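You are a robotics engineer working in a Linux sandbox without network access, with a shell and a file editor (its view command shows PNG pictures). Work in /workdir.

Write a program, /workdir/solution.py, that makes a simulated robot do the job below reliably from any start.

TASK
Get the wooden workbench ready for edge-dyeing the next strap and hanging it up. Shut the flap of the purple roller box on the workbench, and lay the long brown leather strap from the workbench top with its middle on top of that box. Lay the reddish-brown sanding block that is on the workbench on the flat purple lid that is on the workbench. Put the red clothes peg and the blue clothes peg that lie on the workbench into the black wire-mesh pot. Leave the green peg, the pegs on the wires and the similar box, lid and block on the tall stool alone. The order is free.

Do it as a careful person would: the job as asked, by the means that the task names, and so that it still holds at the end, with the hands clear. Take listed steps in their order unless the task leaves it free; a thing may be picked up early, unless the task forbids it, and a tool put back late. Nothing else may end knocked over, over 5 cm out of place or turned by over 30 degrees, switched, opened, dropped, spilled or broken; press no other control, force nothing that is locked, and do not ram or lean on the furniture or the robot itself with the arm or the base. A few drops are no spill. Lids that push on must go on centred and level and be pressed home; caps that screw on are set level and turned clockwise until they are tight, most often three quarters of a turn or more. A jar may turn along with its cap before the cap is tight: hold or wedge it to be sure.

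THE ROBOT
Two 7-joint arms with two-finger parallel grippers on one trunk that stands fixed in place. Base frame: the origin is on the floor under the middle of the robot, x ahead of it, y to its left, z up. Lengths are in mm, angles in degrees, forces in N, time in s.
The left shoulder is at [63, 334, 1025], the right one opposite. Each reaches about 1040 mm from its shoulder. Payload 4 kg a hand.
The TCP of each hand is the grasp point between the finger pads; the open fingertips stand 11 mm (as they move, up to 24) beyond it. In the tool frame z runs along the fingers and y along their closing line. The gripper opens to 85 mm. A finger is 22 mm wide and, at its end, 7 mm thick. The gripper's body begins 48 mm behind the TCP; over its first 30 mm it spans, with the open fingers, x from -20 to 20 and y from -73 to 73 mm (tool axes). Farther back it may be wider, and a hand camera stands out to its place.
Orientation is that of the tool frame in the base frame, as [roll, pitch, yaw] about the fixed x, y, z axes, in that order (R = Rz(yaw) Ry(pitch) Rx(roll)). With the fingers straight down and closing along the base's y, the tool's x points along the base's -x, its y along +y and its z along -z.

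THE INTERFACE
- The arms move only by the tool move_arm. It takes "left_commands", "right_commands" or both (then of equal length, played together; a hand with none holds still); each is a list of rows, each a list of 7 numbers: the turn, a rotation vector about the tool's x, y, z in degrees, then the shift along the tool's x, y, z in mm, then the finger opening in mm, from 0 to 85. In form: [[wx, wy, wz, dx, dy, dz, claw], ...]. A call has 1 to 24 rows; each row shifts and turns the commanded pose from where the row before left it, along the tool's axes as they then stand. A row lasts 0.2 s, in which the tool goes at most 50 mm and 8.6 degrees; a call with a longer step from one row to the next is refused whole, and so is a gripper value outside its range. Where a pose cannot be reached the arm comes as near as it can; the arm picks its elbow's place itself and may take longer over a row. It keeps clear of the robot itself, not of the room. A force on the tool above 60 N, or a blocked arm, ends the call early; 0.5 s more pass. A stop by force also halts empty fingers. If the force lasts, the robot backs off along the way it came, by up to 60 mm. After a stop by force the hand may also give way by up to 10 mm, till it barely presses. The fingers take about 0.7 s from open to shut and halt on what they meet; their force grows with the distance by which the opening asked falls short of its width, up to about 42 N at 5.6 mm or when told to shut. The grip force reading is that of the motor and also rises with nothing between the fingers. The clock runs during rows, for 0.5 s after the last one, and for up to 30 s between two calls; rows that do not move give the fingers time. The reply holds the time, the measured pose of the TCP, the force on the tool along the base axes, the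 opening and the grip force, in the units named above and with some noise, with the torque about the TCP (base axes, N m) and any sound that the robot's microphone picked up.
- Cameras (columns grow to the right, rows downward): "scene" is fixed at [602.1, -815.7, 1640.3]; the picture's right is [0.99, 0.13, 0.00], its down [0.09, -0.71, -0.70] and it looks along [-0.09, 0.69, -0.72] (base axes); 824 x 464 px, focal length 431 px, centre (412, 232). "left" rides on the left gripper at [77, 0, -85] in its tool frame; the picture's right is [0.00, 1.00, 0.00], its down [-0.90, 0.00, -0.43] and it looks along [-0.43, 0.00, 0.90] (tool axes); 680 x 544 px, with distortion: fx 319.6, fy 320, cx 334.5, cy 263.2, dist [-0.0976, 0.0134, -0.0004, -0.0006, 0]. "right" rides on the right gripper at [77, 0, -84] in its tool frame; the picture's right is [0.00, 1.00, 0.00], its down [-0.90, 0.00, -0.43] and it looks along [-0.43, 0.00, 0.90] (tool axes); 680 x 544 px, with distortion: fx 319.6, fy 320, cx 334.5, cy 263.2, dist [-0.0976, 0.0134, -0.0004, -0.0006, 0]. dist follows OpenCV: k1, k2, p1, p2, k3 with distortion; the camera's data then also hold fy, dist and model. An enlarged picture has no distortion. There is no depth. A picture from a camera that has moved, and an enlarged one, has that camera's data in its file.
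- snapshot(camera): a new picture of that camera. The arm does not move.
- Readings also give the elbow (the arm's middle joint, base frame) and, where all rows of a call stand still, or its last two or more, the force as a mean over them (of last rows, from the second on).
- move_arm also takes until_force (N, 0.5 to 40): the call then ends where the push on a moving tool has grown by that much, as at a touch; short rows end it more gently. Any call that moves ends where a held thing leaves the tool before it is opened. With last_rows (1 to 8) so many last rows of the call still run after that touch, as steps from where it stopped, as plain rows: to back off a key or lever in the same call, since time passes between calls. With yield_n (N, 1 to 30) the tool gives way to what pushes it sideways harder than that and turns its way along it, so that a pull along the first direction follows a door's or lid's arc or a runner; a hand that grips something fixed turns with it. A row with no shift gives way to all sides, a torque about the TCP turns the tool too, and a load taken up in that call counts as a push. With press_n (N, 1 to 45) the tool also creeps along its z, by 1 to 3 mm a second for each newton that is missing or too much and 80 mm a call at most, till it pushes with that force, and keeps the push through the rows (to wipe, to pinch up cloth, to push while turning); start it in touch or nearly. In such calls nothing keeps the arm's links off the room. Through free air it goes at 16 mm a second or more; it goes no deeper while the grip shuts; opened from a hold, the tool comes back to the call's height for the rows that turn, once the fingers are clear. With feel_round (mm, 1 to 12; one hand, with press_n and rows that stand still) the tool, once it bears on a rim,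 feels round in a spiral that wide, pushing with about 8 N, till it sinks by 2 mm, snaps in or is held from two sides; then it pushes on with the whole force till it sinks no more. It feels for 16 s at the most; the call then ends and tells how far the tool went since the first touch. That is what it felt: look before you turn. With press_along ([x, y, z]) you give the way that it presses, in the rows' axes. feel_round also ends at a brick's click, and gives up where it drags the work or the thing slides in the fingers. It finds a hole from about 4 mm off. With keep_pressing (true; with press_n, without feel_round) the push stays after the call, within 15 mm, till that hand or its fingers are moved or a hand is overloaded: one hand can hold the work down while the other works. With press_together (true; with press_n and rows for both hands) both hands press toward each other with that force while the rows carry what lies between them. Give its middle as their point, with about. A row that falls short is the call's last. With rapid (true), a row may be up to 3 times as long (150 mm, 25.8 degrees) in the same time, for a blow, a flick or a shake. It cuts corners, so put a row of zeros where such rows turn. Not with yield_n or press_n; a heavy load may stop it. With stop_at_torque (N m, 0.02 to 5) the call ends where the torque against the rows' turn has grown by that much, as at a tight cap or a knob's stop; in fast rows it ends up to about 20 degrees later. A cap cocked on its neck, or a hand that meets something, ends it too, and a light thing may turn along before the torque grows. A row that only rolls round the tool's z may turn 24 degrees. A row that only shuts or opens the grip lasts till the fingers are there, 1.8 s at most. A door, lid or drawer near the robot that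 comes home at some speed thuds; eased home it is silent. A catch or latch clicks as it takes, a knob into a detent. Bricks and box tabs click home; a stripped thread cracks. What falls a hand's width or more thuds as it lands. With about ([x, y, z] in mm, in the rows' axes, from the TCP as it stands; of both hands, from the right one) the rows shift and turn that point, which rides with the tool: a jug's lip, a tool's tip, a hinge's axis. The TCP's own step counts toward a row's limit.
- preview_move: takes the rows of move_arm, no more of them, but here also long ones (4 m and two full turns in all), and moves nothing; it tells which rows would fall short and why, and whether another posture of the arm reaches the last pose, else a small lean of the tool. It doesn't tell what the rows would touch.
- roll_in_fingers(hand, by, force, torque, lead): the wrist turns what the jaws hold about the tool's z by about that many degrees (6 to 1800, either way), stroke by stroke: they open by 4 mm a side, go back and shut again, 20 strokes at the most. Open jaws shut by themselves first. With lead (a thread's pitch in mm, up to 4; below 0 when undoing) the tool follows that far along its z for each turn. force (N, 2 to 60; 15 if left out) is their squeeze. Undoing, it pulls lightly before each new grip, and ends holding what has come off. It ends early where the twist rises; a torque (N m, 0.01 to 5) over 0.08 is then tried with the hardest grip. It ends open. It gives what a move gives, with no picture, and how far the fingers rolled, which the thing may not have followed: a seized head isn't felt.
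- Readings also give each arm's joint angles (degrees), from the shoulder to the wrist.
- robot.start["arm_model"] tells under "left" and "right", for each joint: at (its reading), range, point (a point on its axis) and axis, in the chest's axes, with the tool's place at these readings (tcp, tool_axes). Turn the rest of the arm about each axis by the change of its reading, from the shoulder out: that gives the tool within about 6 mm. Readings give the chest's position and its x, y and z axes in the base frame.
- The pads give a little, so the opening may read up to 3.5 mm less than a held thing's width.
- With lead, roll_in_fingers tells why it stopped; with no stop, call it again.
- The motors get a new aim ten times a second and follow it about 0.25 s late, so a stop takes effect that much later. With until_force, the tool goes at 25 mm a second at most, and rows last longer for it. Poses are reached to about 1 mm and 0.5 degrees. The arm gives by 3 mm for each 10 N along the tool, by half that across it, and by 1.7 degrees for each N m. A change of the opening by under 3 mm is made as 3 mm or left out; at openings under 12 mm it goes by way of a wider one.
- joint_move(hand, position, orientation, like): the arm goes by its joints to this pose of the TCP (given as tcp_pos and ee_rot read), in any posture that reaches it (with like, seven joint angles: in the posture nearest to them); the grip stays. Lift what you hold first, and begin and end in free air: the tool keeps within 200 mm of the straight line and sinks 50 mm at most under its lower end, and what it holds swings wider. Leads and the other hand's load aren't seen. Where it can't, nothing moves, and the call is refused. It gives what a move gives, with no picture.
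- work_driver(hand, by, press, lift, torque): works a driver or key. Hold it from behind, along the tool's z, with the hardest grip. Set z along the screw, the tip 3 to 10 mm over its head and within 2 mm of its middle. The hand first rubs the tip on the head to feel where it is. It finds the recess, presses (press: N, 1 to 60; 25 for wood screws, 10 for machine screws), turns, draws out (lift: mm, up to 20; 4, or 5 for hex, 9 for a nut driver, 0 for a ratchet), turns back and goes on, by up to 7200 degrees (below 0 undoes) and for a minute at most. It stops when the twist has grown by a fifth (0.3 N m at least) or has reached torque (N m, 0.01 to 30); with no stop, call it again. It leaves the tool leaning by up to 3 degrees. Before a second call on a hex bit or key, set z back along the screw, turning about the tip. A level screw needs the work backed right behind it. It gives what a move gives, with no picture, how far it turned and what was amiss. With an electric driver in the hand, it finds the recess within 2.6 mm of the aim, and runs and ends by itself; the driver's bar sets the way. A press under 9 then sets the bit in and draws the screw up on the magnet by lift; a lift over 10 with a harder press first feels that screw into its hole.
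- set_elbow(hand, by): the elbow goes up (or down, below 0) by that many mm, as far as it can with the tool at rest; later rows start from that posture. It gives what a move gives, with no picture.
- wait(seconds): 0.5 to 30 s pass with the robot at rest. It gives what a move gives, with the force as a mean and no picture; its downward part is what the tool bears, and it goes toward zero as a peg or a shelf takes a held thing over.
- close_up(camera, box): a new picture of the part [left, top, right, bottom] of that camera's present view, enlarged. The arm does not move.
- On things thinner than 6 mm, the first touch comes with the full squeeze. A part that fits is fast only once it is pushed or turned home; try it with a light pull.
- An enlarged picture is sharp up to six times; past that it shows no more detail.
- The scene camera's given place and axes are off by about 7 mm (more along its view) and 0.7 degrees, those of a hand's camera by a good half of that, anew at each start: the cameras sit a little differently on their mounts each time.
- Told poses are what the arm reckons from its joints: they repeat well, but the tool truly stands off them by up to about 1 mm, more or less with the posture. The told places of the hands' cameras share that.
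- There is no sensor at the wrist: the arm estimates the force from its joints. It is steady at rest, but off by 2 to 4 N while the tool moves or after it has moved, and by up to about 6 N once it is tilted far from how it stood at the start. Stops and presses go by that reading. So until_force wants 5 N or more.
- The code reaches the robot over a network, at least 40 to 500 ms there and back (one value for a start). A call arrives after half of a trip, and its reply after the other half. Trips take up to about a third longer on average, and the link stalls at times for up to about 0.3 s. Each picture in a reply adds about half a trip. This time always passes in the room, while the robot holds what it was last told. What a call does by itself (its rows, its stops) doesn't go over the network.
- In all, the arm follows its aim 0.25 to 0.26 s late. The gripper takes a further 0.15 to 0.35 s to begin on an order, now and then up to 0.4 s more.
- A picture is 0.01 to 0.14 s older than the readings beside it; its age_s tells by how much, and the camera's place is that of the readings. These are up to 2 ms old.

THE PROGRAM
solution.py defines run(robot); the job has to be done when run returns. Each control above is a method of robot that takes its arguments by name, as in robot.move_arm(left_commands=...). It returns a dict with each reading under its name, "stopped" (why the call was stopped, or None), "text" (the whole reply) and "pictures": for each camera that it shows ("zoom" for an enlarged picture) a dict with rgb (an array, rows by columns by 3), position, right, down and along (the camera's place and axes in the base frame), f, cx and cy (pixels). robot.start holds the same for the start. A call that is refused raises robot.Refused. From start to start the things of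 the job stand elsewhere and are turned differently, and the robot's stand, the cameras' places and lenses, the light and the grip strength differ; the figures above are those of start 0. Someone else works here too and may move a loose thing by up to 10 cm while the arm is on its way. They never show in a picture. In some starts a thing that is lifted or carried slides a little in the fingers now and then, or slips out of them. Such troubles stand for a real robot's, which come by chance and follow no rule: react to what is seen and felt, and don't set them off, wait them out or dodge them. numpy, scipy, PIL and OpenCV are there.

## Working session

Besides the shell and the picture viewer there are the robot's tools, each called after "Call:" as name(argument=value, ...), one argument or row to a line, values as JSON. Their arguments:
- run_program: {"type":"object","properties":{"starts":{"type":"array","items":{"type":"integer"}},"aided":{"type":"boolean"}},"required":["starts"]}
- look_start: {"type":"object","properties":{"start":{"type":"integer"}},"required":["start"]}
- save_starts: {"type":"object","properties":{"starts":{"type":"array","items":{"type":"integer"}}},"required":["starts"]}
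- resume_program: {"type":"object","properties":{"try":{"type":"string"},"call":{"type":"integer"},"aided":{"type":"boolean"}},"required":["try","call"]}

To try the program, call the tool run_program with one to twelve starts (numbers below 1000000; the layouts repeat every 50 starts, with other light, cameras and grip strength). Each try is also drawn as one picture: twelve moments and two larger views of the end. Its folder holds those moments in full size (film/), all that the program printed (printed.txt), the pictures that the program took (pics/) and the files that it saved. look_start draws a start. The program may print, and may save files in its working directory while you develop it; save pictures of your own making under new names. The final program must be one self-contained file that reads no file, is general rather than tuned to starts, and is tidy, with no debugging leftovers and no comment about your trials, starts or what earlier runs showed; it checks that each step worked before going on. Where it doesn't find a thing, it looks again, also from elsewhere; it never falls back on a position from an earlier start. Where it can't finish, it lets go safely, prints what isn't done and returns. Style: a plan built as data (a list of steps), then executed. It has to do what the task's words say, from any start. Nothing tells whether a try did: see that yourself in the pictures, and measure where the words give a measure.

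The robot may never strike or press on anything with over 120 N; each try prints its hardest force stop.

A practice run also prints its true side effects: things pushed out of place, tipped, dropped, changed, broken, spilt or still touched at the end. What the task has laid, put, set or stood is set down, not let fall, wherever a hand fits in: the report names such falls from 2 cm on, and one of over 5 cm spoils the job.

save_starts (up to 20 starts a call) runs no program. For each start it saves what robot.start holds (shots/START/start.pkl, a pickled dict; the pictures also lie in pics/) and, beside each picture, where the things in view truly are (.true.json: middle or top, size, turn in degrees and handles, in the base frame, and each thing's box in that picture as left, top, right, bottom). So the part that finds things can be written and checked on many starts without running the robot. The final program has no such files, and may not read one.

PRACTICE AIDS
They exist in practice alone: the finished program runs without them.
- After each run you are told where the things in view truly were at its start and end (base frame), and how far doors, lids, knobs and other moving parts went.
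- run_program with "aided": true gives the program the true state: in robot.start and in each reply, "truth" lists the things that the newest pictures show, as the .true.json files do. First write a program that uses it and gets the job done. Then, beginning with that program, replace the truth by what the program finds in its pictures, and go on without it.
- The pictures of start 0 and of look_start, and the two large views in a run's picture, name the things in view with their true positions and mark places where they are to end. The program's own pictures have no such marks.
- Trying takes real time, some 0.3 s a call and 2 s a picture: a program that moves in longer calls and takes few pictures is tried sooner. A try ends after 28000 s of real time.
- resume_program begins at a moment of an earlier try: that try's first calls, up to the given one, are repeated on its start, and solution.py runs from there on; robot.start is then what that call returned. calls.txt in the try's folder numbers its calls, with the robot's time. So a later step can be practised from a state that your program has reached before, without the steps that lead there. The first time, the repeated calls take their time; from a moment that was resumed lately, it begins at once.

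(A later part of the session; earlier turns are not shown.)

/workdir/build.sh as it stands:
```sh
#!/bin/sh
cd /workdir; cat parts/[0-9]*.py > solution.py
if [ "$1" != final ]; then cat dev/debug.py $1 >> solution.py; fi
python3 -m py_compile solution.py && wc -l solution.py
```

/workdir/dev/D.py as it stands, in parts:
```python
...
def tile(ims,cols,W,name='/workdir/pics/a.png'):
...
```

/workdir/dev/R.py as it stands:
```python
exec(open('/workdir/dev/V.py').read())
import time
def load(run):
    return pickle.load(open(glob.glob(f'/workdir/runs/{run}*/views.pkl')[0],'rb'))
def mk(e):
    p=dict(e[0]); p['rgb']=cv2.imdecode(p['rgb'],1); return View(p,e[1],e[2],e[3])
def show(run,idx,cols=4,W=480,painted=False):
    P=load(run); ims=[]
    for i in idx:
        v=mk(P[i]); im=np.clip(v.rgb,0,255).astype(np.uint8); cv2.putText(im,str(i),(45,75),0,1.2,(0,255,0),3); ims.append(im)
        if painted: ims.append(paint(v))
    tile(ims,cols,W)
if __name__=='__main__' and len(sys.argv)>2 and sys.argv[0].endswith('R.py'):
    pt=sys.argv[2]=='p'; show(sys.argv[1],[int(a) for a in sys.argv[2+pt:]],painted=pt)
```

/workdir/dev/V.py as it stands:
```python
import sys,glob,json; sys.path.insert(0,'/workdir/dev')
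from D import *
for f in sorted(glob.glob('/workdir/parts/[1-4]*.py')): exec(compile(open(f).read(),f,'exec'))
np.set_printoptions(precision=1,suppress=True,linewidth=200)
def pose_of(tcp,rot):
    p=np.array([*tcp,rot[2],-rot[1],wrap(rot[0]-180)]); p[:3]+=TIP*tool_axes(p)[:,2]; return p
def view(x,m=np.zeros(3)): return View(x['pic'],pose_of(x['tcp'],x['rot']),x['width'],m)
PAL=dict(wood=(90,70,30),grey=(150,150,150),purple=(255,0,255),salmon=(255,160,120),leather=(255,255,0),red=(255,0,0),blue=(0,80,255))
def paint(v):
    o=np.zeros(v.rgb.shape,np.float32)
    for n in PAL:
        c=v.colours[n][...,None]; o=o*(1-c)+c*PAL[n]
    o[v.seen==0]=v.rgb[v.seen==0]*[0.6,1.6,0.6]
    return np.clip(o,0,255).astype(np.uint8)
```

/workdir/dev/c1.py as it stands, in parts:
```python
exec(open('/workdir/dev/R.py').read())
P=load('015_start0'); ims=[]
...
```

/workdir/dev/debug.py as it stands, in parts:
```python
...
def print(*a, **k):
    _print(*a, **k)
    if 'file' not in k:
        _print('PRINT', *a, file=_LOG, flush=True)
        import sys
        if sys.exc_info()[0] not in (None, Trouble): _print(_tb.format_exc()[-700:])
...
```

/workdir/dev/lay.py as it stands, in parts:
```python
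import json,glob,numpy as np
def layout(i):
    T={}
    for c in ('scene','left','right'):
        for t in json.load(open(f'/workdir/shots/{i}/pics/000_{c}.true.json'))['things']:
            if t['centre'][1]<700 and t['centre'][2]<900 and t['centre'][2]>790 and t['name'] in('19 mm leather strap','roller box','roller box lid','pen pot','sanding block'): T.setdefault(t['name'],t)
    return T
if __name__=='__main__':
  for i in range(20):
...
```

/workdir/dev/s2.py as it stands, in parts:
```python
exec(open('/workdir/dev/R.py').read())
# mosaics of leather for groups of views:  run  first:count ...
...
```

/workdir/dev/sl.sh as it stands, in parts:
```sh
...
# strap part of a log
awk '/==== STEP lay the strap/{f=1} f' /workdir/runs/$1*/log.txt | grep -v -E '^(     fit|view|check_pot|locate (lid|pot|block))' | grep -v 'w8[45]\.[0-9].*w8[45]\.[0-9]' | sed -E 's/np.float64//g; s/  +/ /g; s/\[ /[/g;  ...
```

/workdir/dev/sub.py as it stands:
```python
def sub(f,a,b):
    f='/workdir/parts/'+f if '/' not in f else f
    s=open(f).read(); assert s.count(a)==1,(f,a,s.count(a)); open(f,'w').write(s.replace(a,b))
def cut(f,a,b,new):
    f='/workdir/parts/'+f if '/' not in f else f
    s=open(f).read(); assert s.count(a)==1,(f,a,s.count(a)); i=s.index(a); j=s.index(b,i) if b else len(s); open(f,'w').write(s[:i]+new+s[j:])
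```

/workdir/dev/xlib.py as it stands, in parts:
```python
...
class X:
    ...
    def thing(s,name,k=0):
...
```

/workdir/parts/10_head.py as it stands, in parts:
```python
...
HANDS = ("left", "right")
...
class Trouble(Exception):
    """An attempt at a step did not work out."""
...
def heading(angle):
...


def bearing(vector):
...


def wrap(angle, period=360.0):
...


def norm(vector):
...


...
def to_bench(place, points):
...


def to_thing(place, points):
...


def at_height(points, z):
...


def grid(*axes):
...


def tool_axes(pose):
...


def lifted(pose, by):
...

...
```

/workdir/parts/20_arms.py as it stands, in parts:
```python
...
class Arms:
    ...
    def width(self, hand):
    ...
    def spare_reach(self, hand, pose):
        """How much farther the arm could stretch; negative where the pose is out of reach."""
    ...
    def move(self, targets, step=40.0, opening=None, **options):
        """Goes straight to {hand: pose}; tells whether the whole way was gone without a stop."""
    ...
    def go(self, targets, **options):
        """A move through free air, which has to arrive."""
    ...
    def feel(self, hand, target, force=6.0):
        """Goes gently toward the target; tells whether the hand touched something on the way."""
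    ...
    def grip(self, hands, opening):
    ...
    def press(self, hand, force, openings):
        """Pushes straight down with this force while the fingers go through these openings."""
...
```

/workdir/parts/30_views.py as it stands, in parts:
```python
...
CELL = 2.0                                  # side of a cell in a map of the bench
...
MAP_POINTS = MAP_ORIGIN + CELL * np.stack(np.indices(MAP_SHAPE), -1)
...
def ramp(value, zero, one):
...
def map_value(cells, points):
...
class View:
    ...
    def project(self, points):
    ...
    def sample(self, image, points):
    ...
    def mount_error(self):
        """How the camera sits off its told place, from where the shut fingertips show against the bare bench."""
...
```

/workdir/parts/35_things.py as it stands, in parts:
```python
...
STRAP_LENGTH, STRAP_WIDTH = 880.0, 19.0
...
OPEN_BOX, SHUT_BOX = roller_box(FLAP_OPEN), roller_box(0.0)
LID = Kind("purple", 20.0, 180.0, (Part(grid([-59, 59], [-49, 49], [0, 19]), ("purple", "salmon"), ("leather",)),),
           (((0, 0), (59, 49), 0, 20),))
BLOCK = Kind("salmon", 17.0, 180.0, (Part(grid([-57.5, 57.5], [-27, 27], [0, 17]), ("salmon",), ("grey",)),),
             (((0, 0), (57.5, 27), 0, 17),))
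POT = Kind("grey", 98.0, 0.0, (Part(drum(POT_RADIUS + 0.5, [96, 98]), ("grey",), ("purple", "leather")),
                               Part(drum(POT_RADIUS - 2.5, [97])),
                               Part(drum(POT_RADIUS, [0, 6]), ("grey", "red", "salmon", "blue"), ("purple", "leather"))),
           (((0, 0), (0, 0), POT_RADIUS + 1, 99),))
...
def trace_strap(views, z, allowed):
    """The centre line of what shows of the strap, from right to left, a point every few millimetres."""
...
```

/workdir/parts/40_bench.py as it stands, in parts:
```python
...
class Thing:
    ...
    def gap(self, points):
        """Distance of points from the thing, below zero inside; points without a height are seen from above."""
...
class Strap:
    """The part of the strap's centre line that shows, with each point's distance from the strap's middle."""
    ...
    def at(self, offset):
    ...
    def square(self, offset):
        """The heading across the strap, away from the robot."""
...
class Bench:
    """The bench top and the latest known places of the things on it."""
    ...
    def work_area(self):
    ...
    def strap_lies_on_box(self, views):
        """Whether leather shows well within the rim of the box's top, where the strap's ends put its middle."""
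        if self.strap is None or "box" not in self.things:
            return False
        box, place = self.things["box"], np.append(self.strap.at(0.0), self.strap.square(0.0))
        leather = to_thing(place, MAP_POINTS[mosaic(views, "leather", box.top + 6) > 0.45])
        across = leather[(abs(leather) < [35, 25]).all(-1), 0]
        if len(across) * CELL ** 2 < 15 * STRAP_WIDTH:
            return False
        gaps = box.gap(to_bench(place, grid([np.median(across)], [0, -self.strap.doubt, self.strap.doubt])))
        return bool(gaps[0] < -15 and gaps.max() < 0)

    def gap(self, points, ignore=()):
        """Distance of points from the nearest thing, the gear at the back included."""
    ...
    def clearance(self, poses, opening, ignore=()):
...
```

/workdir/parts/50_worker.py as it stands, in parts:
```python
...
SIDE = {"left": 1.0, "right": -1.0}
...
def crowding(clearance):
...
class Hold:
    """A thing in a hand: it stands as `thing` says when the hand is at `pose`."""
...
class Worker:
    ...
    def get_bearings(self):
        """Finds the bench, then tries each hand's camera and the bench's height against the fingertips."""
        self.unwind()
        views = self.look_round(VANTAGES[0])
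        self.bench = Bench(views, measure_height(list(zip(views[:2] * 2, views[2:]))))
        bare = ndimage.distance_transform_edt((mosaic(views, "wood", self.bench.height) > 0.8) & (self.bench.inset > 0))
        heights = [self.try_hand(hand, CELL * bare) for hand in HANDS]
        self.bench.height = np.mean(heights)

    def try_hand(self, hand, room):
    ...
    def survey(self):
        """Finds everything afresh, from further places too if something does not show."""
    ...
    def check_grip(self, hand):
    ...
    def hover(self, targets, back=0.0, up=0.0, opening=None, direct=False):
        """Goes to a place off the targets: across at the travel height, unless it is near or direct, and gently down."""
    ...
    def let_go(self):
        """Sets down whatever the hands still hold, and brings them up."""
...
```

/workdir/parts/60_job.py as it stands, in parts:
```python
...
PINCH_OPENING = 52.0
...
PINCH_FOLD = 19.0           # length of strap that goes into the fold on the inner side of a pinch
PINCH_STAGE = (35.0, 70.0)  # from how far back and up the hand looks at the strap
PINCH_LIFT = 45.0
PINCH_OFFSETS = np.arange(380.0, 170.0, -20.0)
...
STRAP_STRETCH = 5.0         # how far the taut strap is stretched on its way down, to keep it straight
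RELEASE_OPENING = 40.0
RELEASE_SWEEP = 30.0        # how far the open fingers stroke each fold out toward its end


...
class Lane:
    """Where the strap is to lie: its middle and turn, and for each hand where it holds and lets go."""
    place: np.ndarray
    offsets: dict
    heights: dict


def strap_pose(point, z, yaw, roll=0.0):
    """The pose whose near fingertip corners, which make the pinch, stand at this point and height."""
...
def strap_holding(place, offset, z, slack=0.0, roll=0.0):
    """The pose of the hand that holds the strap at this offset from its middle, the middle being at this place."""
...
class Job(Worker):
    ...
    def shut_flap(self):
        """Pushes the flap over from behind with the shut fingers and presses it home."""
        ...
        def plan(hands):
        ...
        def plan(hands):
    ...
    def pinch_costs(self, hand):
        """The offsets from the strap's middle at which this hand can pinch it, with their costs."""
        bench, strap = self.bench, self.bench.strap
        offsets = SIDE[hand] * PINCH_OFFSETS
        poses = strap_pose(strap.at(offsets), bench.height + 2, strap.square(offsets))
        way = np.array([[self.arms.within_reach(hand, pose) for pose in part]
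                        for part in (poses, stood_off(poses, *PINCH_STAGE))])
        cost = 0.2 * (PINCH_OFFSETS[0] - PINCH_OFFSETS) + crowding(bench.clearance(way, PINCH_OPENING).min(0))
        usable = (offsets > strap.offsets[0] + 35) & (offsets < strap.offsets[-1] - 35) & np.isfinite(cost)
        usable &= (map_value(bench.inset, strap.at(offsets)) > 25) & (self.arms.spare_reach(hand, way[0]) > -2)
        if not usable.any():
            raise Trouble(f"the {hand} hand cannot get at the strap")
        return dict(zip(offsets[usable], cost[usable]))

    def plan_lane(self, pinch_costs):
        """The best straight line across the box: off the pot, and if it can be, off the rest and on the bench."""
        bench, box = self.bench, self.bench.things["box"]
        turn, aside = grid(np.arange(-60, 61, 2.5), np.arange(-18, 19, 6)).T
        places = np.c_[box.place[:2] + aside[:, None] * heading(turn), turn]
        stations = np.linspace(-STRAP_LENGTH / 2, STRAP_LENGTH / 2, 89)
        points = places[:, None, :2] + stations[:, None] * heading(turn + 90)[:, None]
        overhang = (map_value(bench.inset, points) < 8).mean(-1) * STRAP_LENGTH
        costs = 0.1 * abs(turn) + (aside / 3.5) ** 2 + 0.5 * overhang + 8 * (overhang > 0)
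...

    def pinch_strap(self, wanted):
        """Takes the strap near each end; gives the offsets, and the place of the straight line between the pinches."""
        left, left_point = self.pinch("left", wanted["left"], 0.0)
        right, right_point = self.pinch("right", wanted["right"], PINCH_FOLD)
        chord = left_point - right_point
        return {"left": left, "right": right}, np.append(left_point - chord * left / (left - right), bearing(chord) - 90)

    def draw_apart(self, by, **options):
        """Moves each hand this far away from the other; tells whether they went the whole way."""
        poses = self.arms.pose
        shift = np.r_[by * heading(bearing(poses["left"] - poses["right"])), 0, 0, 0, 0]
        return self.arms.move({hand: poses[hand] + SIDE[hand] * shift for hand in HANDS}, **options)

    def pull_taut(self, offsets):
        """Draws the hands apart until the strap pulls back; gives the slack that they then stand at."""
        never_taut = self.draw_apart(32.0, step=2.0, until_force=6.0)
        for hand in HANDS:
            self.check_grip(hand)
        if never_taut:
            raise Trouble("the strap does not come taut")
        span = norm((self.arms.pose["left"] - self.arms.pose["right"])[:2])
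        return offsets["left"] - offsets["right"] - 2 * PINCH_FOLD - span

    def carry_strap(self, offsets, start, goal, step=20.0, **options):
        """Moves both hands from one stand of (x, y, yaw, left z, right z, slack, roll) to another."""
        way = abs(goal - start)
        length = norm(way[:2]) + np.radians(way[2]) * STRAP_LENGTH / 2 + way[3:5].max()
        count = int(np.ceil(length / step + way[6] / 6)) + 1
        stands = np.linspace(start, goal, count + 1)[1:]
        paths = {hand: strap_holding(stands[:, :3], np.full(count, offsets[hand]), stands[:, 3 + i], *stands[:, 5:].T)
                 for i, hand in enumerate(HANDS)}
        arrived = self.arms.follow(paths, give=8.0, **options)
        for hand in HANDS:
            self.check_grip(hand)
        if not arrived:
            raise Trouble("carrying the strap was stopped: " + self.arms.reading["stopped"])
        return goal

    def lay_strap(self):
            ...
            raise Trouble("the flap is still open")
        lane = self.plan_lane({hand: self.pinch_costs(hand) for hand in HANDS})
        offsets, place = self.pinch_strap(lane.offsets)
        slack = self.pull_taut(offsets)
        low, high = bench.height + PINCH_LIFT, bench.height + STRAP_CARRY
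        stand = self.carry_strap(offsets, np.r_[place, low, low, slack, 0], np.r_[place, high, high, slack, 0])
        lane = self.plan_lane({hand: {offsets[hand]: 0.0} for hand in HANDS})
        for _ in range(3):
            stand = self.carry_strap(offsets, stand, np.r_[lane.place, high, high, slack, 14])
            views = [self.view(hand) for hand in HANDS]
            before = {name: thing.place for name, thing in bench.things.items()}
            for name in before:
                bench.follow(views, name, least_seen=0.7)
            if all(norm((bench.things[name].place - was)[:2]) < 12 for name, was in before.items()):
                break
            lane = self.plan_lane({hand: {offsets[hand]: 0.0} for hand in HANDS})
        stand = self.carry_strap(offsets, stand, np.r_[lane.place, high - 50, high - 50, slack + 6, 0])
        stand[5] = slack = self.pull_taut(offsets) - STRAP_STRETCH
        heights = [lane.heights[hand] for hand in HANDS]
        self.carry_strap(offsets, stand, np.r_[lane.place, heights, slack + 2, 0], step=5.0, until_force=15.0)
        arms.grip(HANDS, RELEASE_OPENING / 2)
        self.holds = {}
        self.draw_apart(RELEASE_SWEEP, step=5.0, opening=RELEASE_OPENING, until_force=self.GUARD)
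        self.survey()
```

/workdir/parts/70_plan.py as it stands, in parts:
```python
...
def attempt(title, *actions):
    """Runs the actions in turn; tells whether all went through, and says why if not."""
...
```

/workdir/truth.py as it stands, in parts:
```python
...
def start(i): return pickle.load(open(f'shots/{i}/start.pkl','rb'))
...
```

```bash
cd /workdir; python3 - <<'EOF'
exec(open('/workdir/dev/sub.py').read())
f='50_worker.py'
sub(f,'''        self.bench.height = np.mean(heights)
''','''        for view, hand in zip(views, itertools.cycle(HANDS)):
            view.eye += tool_axes(view.pose) @ self.mount_error[hand]
        self.bench = Bench(views, np.mean(heights))
''')
sub('40_bench.py','gaps[0] < -15','gaps[0] < -13')
f='60_job.py'
sub(f,'''RELEASE_OPENING = 40.0
RELEASE_SWEEP = 30.0        # how far the open fingers stroke each fold out toward its end
''','''STRAP_BOW = 16.0            # how far its middle springs toward the robot once it is let go
RELEASE_OPENING = 45.0
RELEASE_HEIGHTS = (16.0, 32.0, 48.0)
''')
sub(f,'''    """Where the strap is to lie: its middle and turn, and for each hand where it holds and lets go."""
    place: np.ndarray
''','''    """Where the taut strap comes down past the pot's rim and where it ends; where each hand holds and lets go."""
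    entry: np.ndarray
    place: np.ndarray
''')
sub(f,'cost = 0.2 * (PINCH_OFFSETS[0] - PINCH_OFFSETS) + crowding','cost = 1.5 * (PINCH_OFFSETS[0] - PINCH_OFFSETS) + crowding')
cut(f,'    def plan_lane(self','    def pinch_strap(self','''    def lane_costs(self, places):
        """For straight lines across the box, what speaks against each, and the room that it leaves to the pot."""
        bench, box = self.bench, self.bench.things["box"]
        points = to_bench(places[:, None], grid([0], np.linspace(-STRAP_LENGTH / 2, STRAP_LENGTH / 2, 89)))
        middles = to_bench(places[:, None], grid([0, -STRAP_BOW, -2 * STRAP_BOW], [0]))
        costs = 0.1 * abs(places[:, 2]) + (norm(middles[:, 1] - box.place[:2]) / 5) ** 2
        costs += 40 * ramp(box.gap(middles).max(-1), -30, 0) ** 2
        front = points[..., 0].min(-1) - bench.front
        costs += 60 * ramp(front, 55, 5) ** 2 + 10 * np.maximum(5 - front, 0)
        costs += 0.2 * STRAP_LENGTH * (map_value(bench.inset, points) < 0).mean(-1)
        costs += crowding(bench.back - 10 - points[..., 0].max(-1))
        gaps = {name: thing.gap(points).min(-1) - STRAP_WIDTH / 2 for name, thing in bench.things.items()}
        room = gaps.pop("pot", np.full(len(places), np.inf))
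        for name in gaps.keys() - {"box"}:
            costs += 6 * ramp(gaps[name], 30, 8) + (15 if name == "block" else 35) * ramp(gaps[name], 8, -5)
        return costs + 0.6 * crowding(room), room

    def plan_lane(self, pinch_costs):
        """The best line across the box at whose ends the hands can let go. Over the front edge the strap would slide off."""
        bench = self.bench
        turn, aside = grid(np.arange(-60, 61, 1.5), STRAP_BOW + np.arange(-28, 25, 4)).T
        places = np.c_[bench.things["box"].place[:2] + aside[:, None] * heading(turn), turn]
        costs, room = self.lane_costs(places)
        best = (np.inf, None)
        for i in np.argsort(costs):
            if costs[i] >= best[0]:
                break
            total, lane = costs[i], Lane(places[i].copy(), places[i], {}, {})
            if room[i] < 22:
                pot_side = np.sign(to_thing(places[i], bench.things["pot"].place)[0])
                lane.entry[:2] -= pot_side * (22 - room[i]) * heading(turn[i])
            for hand, options in pinch_costs.items():
                offset, rise = grid(list(options), RELEASE_HEIGHTS).T
                poses = strap_holding(places[i], offset, bench.height + rise)
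                cost = np.repeat(list(options.values()), len(RELEASE_HEIGHTS)) + 0.4 * rise
                cost += crowding(bench.clearance(poses, RELEASE_OPENING))
                cost += 1e3 * (self.arms.spare_reach(hand, poses) < -30)
                total += cost.min()
                lane.offsets[hand], lane.heights[hand] = offset[cost.argmin()], bench.height + rise[cost.argmin()]
            best = min(best, (total, lane), key=lambda choice: choice[0])
        if best[0] > 700:
            raise Trouble("there is no room for the strap across the box")
        return best[1]

    def pinch_pose(self, hand, offset, slid):
        """The pose for a pinch at this offset as the hand's camera now shows the strap, which may have slid along."""
        bench, strap, view = self.bench, self.bench.strap, self.view(hand)
        line = trace_strap([view], bench.height + 2, bench.work_area())
        if line is None:
            raise Trouble("the strap is not where it was")
        old_end, along = strap.line[-1 if offset > 0 else 0], heading(strap.square(offset) + 90)
        end = line[np.argmax(offset * line @ along)]
        around_end = at_height(end + grid([-12, 12], [-12, 12]), bench.height)
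        if view.sample(view.seen, around_end).min() > 0.9 and map_value(bench.inset, old_end) > 25:
            slid = (end - old_end) @ along
        point = strap.at(offset) + slid * along
        nearest = norm(line - point).argmin()
        stretch = line[max(nearest - 15, 0):nearest + 16]
        pose = strap_pose(line[nearest], bench.height + 2, wrap(bearing(stretch[-1] - stretch[0]) - 90, 180))
        if abs(slid) > 60 or norm(line[nearest] - point) > 70 or bench.clearance(pose, PINCH_OPENING) < 0:
            raise Trouble("the strap is not where it was")
        return pose

    def pinch(self, hand, offset, slid):
        """Pinches up a fold of the strap and lifts it a little, with slack toward the middle; gives where it took it."""
        arms, bench = self.arms, self.bench
        pose = strap_pose(bench.strap.at(offset + slid), bench.height + 2, bench.strap.square(offset))
        for spot in offset - SIDE[hand] * np.array([0, 12, 5, 18]):
            for _ in range(2):
                self.hover({hand: pose}, *PINCH_STAGE, opening=PINCH_OPENING, direct=spot != offset)
                before, pose = pose, self.pinch_pose(hand, spot, slid)
                if norm(pose[:2] - before[:2]) < 25:
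                    break
            self.hover({hand: pose}, up=12, direct=True)
            if not arms.feel(hand, lifted(pose, -10)) or arms.pose[hand][2] > pose[2] + 8:
                raise Trouble(f"the {hand} hand did not come down on the strap")
            arms.slipped.discard(hand)
            arms.press(hand, 10.0, [PINCH_OPENING] * 2 + [0.0] * 6)
            self.holds[hand] = Hold("strap", pose)
            inward = -SIDE[hand] * heading(pose[3] + 90)
            arms.go({hand: pose + [*(PINCH_LIFT / 2 * inward), PINCH_LIFT, 0, 0, 0]}, step=10.0)
            if arms.width(hand) > 1.2:
                return spot, pose[:2] - 7 * tool_axes(pose)[:2, 0]
            arms.go({hand: lifted(pose, 6)}, step=10.0)
            arms.grip([hand], PINCH_OPENING)
            del self.holds[hand]
        raise Trouble(f"the {hand} hand cannot pinch up the strap")

''')
cut(f,'    def draw_apart(self','    def carry_strap(self','''    def pull_taut(self, offsets):
        """Draws the hands apart until the strap pulls back; gives the slack that they then stand at."""
        arms = self.arms
        apart = np.r_[32 * heading(bearing(arms.pose["left"] - arms.pose["right"])), 0, 0, 0, 0]
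        never_taut = arms.move({hand: arms.pose[hand] + SIDE[hand] * apart for hand in HANDS}, step=2.0, until_force=6.0)
        for hand in HANDS:
            self.check_grip(hand)
        if never_taut:
            raise Trouble("the strap does not come taut")
        return offsets["left"] - offsets["right"] - 2 * PINCH_FOLD - norm((arms.pose["left"] - arms.pose["right"])[:2])

''')
sub(f,'np.r_[lane.place, high, high, slack, 14]','np.r_[lane.entry, high, high, slack, 14]')
cut(f,'        stand = self.carry_strap(offsets, stand, np.r_[lane.place, high - 50','','''        stand = self.carry_strap(offsets, stand, np.r_[lane.entry, high - 60, high - 60, slack + 6, 0])
        stand[5] = slack = self.pull_taut(offsets) - STRAP_STRETCH
        under_rim, last = bench.height + POT.height - 25, [lane.heights[hand] for hand in HANDS]
        for goal in (np.r_[lane.entry, under_rim, under_rim, slack, 0], np.r_[lane.place, last, slack + 2, 0]):
            stand = self.carry_strap(offsets, stand, goal, step=5.0, until_force=15.0)
        self.release_strap()
        self.survey()

    def release_strap(self):
        self.arms.grip(HANDS, RELEASE_OPENING)
        self.holds = {}
''')
EOF
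cat > dev/e5.py <<'EOF'

# ---- experiment: lay the strap to and fro with different releases
def _truth(job):
    r = job.robot.snapshot(camera='scene'); T = {t['name']: t for t in r['truth']}
    t = T.get('19 mm leather strap')
    if t is None: return None
    c = np.array(t['corners']); return np.array(t['centre']), c, t.get('lies_open')
def work(job):
    global RELEASE_HEIGHTS
    job.get_bearings(); job.survey(); job.shut_flap()
    home = np.append(job.bench.strap.at(0.) + [8, 0], 0.); plan = Job.plan_lane; S = {}
    def lane(self, pc):
        l = plan(self, pc)
        if S['home']: l = Lane(home, home, l.offsets, {h: self.bench.height + RELEASE_HEIGHTS[0] for h in HANDS})
        S['lane'] = l; return l
    def release(self):
        arms = self.arms; S['before'] = _truth(self); S['w'] = [arms.width(h) for h in HANDS]
        v = S['v']
        def apart(by, **k):
            a = np.r_[by * heading(bearing(arms.pose['left'] - arms.pose['right'])), 0, 0, 0, 0]
            arms.move({h: arms.pose[h] + SIDE[h] * a for h in HANDS}, **k)
        if v == 'plain': arms.grip(HANDS, RELEASE_OPENING)
        if v == 'relax': apart(-3.0); arms.grip(HANDS, RELEASE_OPENING)
        if v == 'wide': arms.grip(HANDS, 80.)
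        if v == 'seq': arms.grip(['right'], RELEASE_OPENING); arms.grip(['left'], RELEASE_OPENING)
        if v == 'sweep': arms.grip(HANDS, 20.); apart(30., step=5., opening=40.)
        self.holds = {}
        S['open'] = _truth(self)
    Job.plan_lane, Job.release_strap = lane, release
    for v, h in VARIANTS:
        for S['home'] in (False, True):
            S['v'] = v; RELEASE_HEIGHTS = (h, max(h, 32.), 48.)
            if not attempt('lay', job.lay_strap): job.let_go(); continue
            p = S['lane'].place; a = _truth(job); s = job.bench.strap
            f = lambda t: to_thing(p, t[0]).round().astype(int).tolist() if t else None
            print(v, h, 'home' if S['home'] else 'box', 'w', S['w'], 'held', f(S['before']), 'open', f(S['open']), 'end', f(a), 'mid', to_thing(p, s.at(0.)).round().tolist() if s else None, 'len %.0f' % np.ptp(s.offsets) if s else '', job.bench.strap_on_box)
VARIANTS = [('plain', 16.), ('relax', 16.), ('wide', 16.), ('sweep', 16.), ('plain', 26.)]
EOF
./build.sh dev/e5.py
cat > dev/l1.py <<'EOF'
import sys; sys.path.insert(0,'/workdir/dev')
from lay import *
import pickle,time
src=''.join(open(f).read() for f in sorted(glob.glob('/workdir/parts/[0-9]*.py'))); exec(src)
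np.set_printoptions(precision=0,suppress=True,linewidth=200)
def job_for(i,T):
    class R: start=pickle.load(open(f'/workdir/shots/{i}/start.pkl','rb'))
    J=Job(R); sx,sy=T['19 mm leather strap']['centre'][:2]; B=Bench.__new__(Bench); B.height=800.
    top=(MAP_POINTS[...,0]>sx-315)&(MAP_POINTS[...,0]<sx+330)&(MAP_POINTS[...,1]>sy-660)&(MAP_POINTS[...,1]<sy+800)
    B.inset=CELL*(ndimage.distance_transform_edt(top)-ndimage.distance_transform_edt(~top)); B.front=sx-315; B.back=sx+55
    pl=lambda n:np.array([*T[n]['centre'][:2],T[n]['yaw']])
    B.things={'box':Thing(SHUT_BOX,pl('roller box'),800.),'pot':Thing(POT,pl('pen pot'),800.),'lid':Thing(LID,pl('roller box lid'),800.),'block':Thing(BLOCK,pl('roller box lid'),820.)}
    o=np.arange(-438,439,2.); B.strap=Strap(np.c_[sx-10+19*(o/440)**2,sy+o],o,0.); J.bench=B
    return J
def report(i,J):
    B=J.bench; t0=time.time(); l=J.plan_lane({h:J.pinch_costs(h) for h in HANDS}); c,r=J.lane_costs(l.place[None])
    ends=to_bench(l.place,grid([0],[-440,440]))
    return f"{i} turn {l.place[2]:.0f} aside {to_thing(l.place,B.things['box'].place)[0]*-1:.0f} front {ends[:,0].min()-B.front:.0f} inset {map_value(B.inset,ends).min():.0f} pot {r[0]:.0f} lid {B.things['lid'].gap(to_bench(l.place,grid([0],np.arange(-440,441,10)))).min()-10:.0f} cost {c[0]:.0f} {[int(x) for x in l.offsets.values()]} {[int(x-800) for x in l.heights.values()]} {time.time()-t0:.1f}s"
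if __name__=='__main__':
    for i in range(20): print(report(i,job_for(i,layout(i))))
EOF
python3 dev/l1.py
```

```text
1592 solution.py
0 turn -3 aside -4 front 91 inset 74 pot 28 lid 9 cost 39 [380, -380] [16, 16] 0.2s
1 turn -2 aside 24 front 151 inset 152 pot 22 lid 28 cost 4 [380, -380] [16, 16] 0.2s
2 turn -9 aside 24 front 53 inset -54 pot 40 lid -47 cost 77 [380, -380] [48, 16] 0.5s
3 turn 6 aside 16 front 54 inset 54 pot 40 lid -57 cost 63 [380, -380] [48, 32] 0.4s
4 turn -3 aside 16 front 133 inset 134 pot 44 lid 33 cost 0 [380, -380] [16, 16] 0.3s
5 turn 8 aside 32 front 45 inset 46 pot 9 lid -25 cost 92 [380, -380] [16, 16] 0.1s
6 turn 2 aside 16 front 53 inset 54 pot 19 lid 64 cost 2 [380, -380] [16, 16] 0.2s
7 turn 0 aside 16 front 90 inset 90 pot 39 lid 64 cost 0 [380, -380] [16, 16] 0.3s
8 turn 0 aside 16 front 252 inset 252 pot 58 lid 136 cost 0 [380, -380] [16, 16] 0.4s
9 turn -10 aside 24 front 12 inset 14 pot 5 lid 8 cost 79 [380, -380] [16, 16] 0.1s
10 turn 0 aside 16 front 215 inset 64 pot 99 lid 64 cost 0 [380, -380] [16, 16] 0.7s
11 turn 14 aside 20 front 48 inset 48 pot 54 lid 27 cost 4 [380, -380] [16, 48] 0.3s
12 turn -9 aside 40 front 61 inset 40 pot 3 lid 20 cost 61 [380, -380] [16, 16] 0.2s
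13 turn -12 aside 24 front 46 inset -76 pot 32 lid 28 cost 22 [380, -380] [16, 16] 0.1s
14 turn -3 aside 8 front 51 inset 26 pot 26 lid 34 cost 3 [380, -380] [16, 16] 0.1s
15 turn 0 aside 16 front 87 inset 88 pot 100 lid 52 cost 0 [380, -380] [16, 16] 0.2s
16 turn -20 aside 36 front 47 inset 48 pot 78 lid -2 cost 60 [380, -380] [16, 16] 0.5s
17 turn 10 aside 28 front 33 inset -10 pot 13 lid -58 cost 95 [380, -380] [16, 16] 0.1s
18 turn -10 aside 16 front 34 inset 34 pot 16 lid 29 cost 17 [380, -380] [16, 16] 0.1s
19 turn 0 aside 16 front 242 inset 188 pot 153 lid 58 cost 0 [380, -380] [16, 16] 0.4s
```

```bash
cd /workdir; python3 - <<'EOF'
exec(open('/workdir/dev/sub.py').read())
sub('60_job.py','''costs += 6 * ramp(gaps[name], 30, 8) + (15 if name == "block" else 35) * ramp(gaps[name], 8, -5)''','''costs += 3 * ramp(gaps[name], 30, 8) + 6 * ramp(gaps[name], 8, -5)''')
EOF
python3 dev/l1.py | awk '$15>10'; ./build.sh dev/e5.py
```

```text
0 turn -6 aside 12 front 84 inset 74 pot 34 lid -21 cost 19 [380, -380] [16, 16] 0.4s
2 turn -9 aside 24 front 53 inset -54 pot 40 lid -47 cost 33 [380, -380] [48, 16] 0.5s
3 turn 6 aside 16 front 54 inset 54 pot 40 lid -57 cost 19 [380, -380] [48, 32] 0.4s
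5 turn 8 aside 32 front 45 inset 46 pot 9 lid -25 cost 48 [380, -380] [16, 16] 0.1s
9 turn -6 aside 16 front 39 inset 40 pot 4 lid -18 cost 47 [380, -380] [48, 16] 0.2s
12 turn 6 aside 16 front 60 inset 44 pot 28 lid -58 cost 19 [380, -380] [48, 16] 0.5s
13 turn -10 aside 24 front 57 inset -78 pot 27 lid 19 cost 21 [380, -380] [16, 16] 0.2s
16 turn -14 aside 16 front 73 inset 74 pot 54 lid -34 cost 19 [380, -380] [16, 16] 0.5s
17 turn 10 aside 28 front 33 inset -10 pot 13 lid -58 cost 51 [380, -380] [16, 16] 0.1s
18 turn -10 aside 16 front 34 inset 34 pot 16 lid 29 cost 17 [380, -380] [16, 16] 0.2s
1592 solution.py
```

Call:
run_program(
  starts=[7,11],
  aided=true,
)

```text
start 7: the program ran to its end; ended at 986 s after 544 calls; force stops 0; side effects: none; picture: runs/016_start7/film.png
truly, at the start (base frame, mm): sanding block middle [636.0, 267.0, 808.0], turned 5.0 degrees; roller box lid middle [750.0, 165.0, 810.0], turned -8.0 degrees; clothes peg middle [740.0, -229.0, 806.0], turned -43.0 degrees; pen pot middle [657.0, -506.0, 849.0], turned -139.0 degrees; clothes peg middle [740.0, -349.0, 806.0], turned -45.0 degrees; roller box flap middle [602.0, 76.0, 858.0], turned to 115.0 degrees (shut 0.0, open 115.0); 19 mm leather strap middle [836.0, 35.0, 801.0], its own corners [[820.0, -121.0, 801.0], [854.0, -405.0, 801.0], [854.0, 475.0, 801.0], [835.0, 475.0, 801.0]], 100% lying open; roller box middle [595.0, 12.0, 816.0], turned -90.0 degrees; dye roller middle [596.0, -11.0, 821.0], turned to -0.0 degrees (shut 0.0, open 360.0); peg jaw middle [745.0, -230.0, 806.0], turned to -0.0 degrees (shut 0.0, open 27.0)
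truly, at the end (base frame, mm): sanding block middle [636.0, 267.0, 808.0], turned 5.0 degrees; roller box lid middle [750.0, 165.0, 810.0], turned -8.0 degrees; clothes peg middle [740.0, -229.0, 806.0], turned -43.0 degrees; pen pot middle [657.0, -506.0, 849.0], turned -139.0 degrees; clothes peg middle [740.0, -349.0, 806.0], turned -45.0 degrees; roller box flap middle [603.0, 36.0, 831.0], turned to -0.0 degrees (shut 0.0, open 115.0); 19 mm leather strap middle [839.0, 30.0, 801.0], its own corners [[827.0, -126.0, 801.0], [863.0, -408.0, 801.0], [848.0, 470.0, 801.0], [829.0, 469.0, 801.0]], 100% lying open; roller box middle [596.0, 12.0, 816.0], turned -90.0 degrees
truly, parts that move: roller box flap turns from 0 (shut) to 115 (open) degrees: 115 at the start, -0 to 115 on the way, -0 at the end; dye roller turns from 0 (shut) to 360 (open) degrees: -0 at the start, -0.1 to 34.3 on the way, 8.7 at the end; peg jaw turns from 0 (shut) to 27 (open) degrees: -0 at the start, -0 to -0 on the way, -0 at the end; peg jaw turns from 0 (shut) to 27 (open) degrees: -0 at the start, -0 to -0 on the way, -0 at the end; peg jaw turns from 0 (shut) to 27 (open) degrees: -0 at the start, -0 to -0 on the way, -0 at the end; buckle prong turns from 0 (shut) to 170 (open) degrees: -0 at the start, -0 to -0 on the way, -0 at the end; buckle prong turns from 0 (shut) to 170 (open) degrees: -0 at the start, -0 to -0 on the way, -0 at the end; buckle prong turns from 0 (shut) to 170 (open) degrees: -0 at the start, -0 to -0 on the way, -0 at the end
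plain 16.0 box w [10.8, 10.5] held [-3, 1] open [-5, 2] end [-5, -2] mid [-13.0, -1.0] len 871 True
plain 16.0 home w [3.5, 10.8] held [-1, 1] open [-3, 2] end [-4, 53] mid [-10.0, 56.0] len 879 False
relax 16.0 box w [10.5, 10.5] held [-4, 0] open [-5, -2] end [-5, -6] mid [-12.0, -4.0] len 871 True
relax 16.0 home w [3.5, 10.5] held [-1, 1] open [-3, 1] end [-4, 43] mid [-10.0, 46.0] len 880 False
lay: the right hand did not come down on the strap
wide 16.0 home w [10.8, 3.5] held [-3, -4] open [-5, -4] end [-6, -6] mid [-9.0, -4.0] len 879 False
sweep 16.0 box w [10.5, 3.2] held [-2, -6] open [-4, -11] end [-3, -29] mid [-13.0, -28.0] len 868 True
sweep 16.0 home w [3.2, 10.5] held [-1, 3] open [-5, -17] end [-4, -19] mid [-7.0, 34.0] len 765 False
lay: the strap is not where it was
plain 26.0 home w [10.8, 3.2] held [0, -6] open [-2, -2] end [0, -7] mid [-3.0, -4.0] len 878 False
not done: put the red peg into the pot
not done: put the blue peg into the pot
not done: lay the sanding block on the lid
not done: lay the strap across the roller box

start 11: the program ran to its end; ended at 1233 s after 589 calls; force stops 0; side effects: none; picture: runs/016_start11/film.png
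truly, at the start (base frame, mm): sanding block middle [712.0, 177.0, 808.0], turned 172.0 degrees; roller box lid middle [797.0, 66.0, 810.0], turned -4.0 degrees; clothes peg middle [790.0, -229.0, 806.0], turned -43.0 degrees; pen pot middle [703.0, -458.0, 849.0], turned 108.0 degrees; clothes peg middle [790.0, -349.0, 806.0], turned -45.0 degrees; roller box flap middle [643.0, -60.0, 858.0], turned to 115.0 degrees (shut 0.0, open 115.0); 19 mm leather strap middle [886.0, 35.0, 801.0], its own corners [[870.0, -121.0, 801.0], [904.0, -405.0, 801.0], [904.0, 475.0, 801.0], [885.0, 475.0, 801.0]], 100% lying open; roller box middle [702.0, -87.0, 816.0], turned -18.0 degrees; 19 mm dyed strap middle [467.0, 970.0, 933.0], its own corners [[460.0, 964.0, 541.0], [475.0, 976.0, 541.0], [476.0, 969.0, 1326.0], [457.0, 969.0, 1326.0]], 2% lying open; 21 mm dyed strap middle [577.0, 970.0, 882.0], its own corners [[566.0, 972.0, 438.0], [587.0, 972.0, 438.0], [587.0, 969.0, 1326.0], [566.0, 969.0, 1326.0]], 4% lying open
truly, at the end (base frame, mm): sanding block middle [712.0, 177.0, 808.0], turned 172.0 degrees; roller box lid middle [797.0, 66.0, 810.0], turned -4.0 degrees; clothes peg middle [790.0, -229.0, 806.0], turned -43.0 degrees; pen pot middle [703.0, -458.0, 849.0], turned 108.0 degrees; clothes peg middle [790.0, -349.0, 806.0], turned -45.0 degrees; roller box flap middle [682.0, -72.0, 831.0], turned to -0.0 degrees (shut 0.0, open 115.0); 19 mm leather strap middle [887.0, 37.0, 802.0], its own corners [[873.0, -119.0, 801.0], [901.0, -403.0, 801.0], [903.0, 475.0, 801.0], [884.0, 474.0, 801.0]], 100% lying open; roller box middle [702.0, -87.0, 816.0], turned -18.0 degrees
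truly, parts that move: roller box flap turns from 0 (shut) to 115 (open) degrees: 115 at the start, -0 to 115 on the way, -0 at the end; peg jaw turns from 0 (shut) to 27 (open) degrees: -0 at the start, -0 to -0 on the way, -0 at the end; peg jaw turns from 0 (shut) to 27 (open) degrees: -0 at the start, -0 to -0 on the way, -0 at the end; dye roller turns from 0 (shut) to 360 (open) degrees: -0 at the start, -93.5 to -0 on the way, -66.6 at the end; peg jaw turns from 0 (shut) to 27 (open) degrees: -0 at the start, -0 to -0 on the way, -0 at the end; buckle prong turns from 0 (shut) to 170 (open) degrees: -0 at the start, -0 to -0 on the way, -0 at the end; buckle prong turns from 0 (shut) to 170 (open) degrees: -0 at the start, -0 to -0 on the way, -0 at the end; buckle prong turns from 0 (shut) to 170 (open) degrees: -0 at the start, -0 to -0 on the way, -0 at the end
plain 16.0 box w [10.3, 10.3] held [-2, -1] open [-7, -8] end [-7, -4] mid [-13.0, -3.0] len 868 True
plain 16.0 home w [8.8, 10.3] held [0, 0] open [-1, 5] end [-1, 17] mid [-11.0, 16.0] len 876 False
relax 16.0 box w [10.8, 9.7] held [-2, -4] open [-8, -9] end [-8, -4] mid [-15.0, -4.0] len 868 True
relax 16.0 home w [10.3, 10.3] held [-1, -2] open [2, 3] end [2, 3] mid [-11.0, 2.0] len 875 False
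wide 16.0 box w [9.9, 10.3] held [-2, 0] open [-8, -3] end [-8, -3] mid [-17.0, -2.0] len 867 True
wide 16.0 home w [3.3, 9.9] held [0, 1] open [-2, -4] end [-2, -4] mid [-11.0, -5.0] len 875 False
sweep 16.0 box w [3.3, 10.3] held [-2, 6] open [-10, 7] end [-10, 7] mid [-16.0, 8.0] len 864 True
sweep 16.0 home w [3.3, 3.5] held [0, 0] open [-3, -2] end [-10, -125] mid [-20.0, -124.0] len 872 False
plain 26.0 box w [9.7, 9.9] held [-2, 0] open [-5, 0] end [-5, 0] mid [-11.0, -0.0] len 862 True
plain 26.0 home w [3.5, 9.2] held [1, 2] open [3, 2] end [3, 2] mid [-3.0, 1.0] len 873 False
not done: put the red peg into the pot
not done: put the blue peg into the pot
not done: lay the sanding block on the lid
not done: lay the strap across the roller box
```

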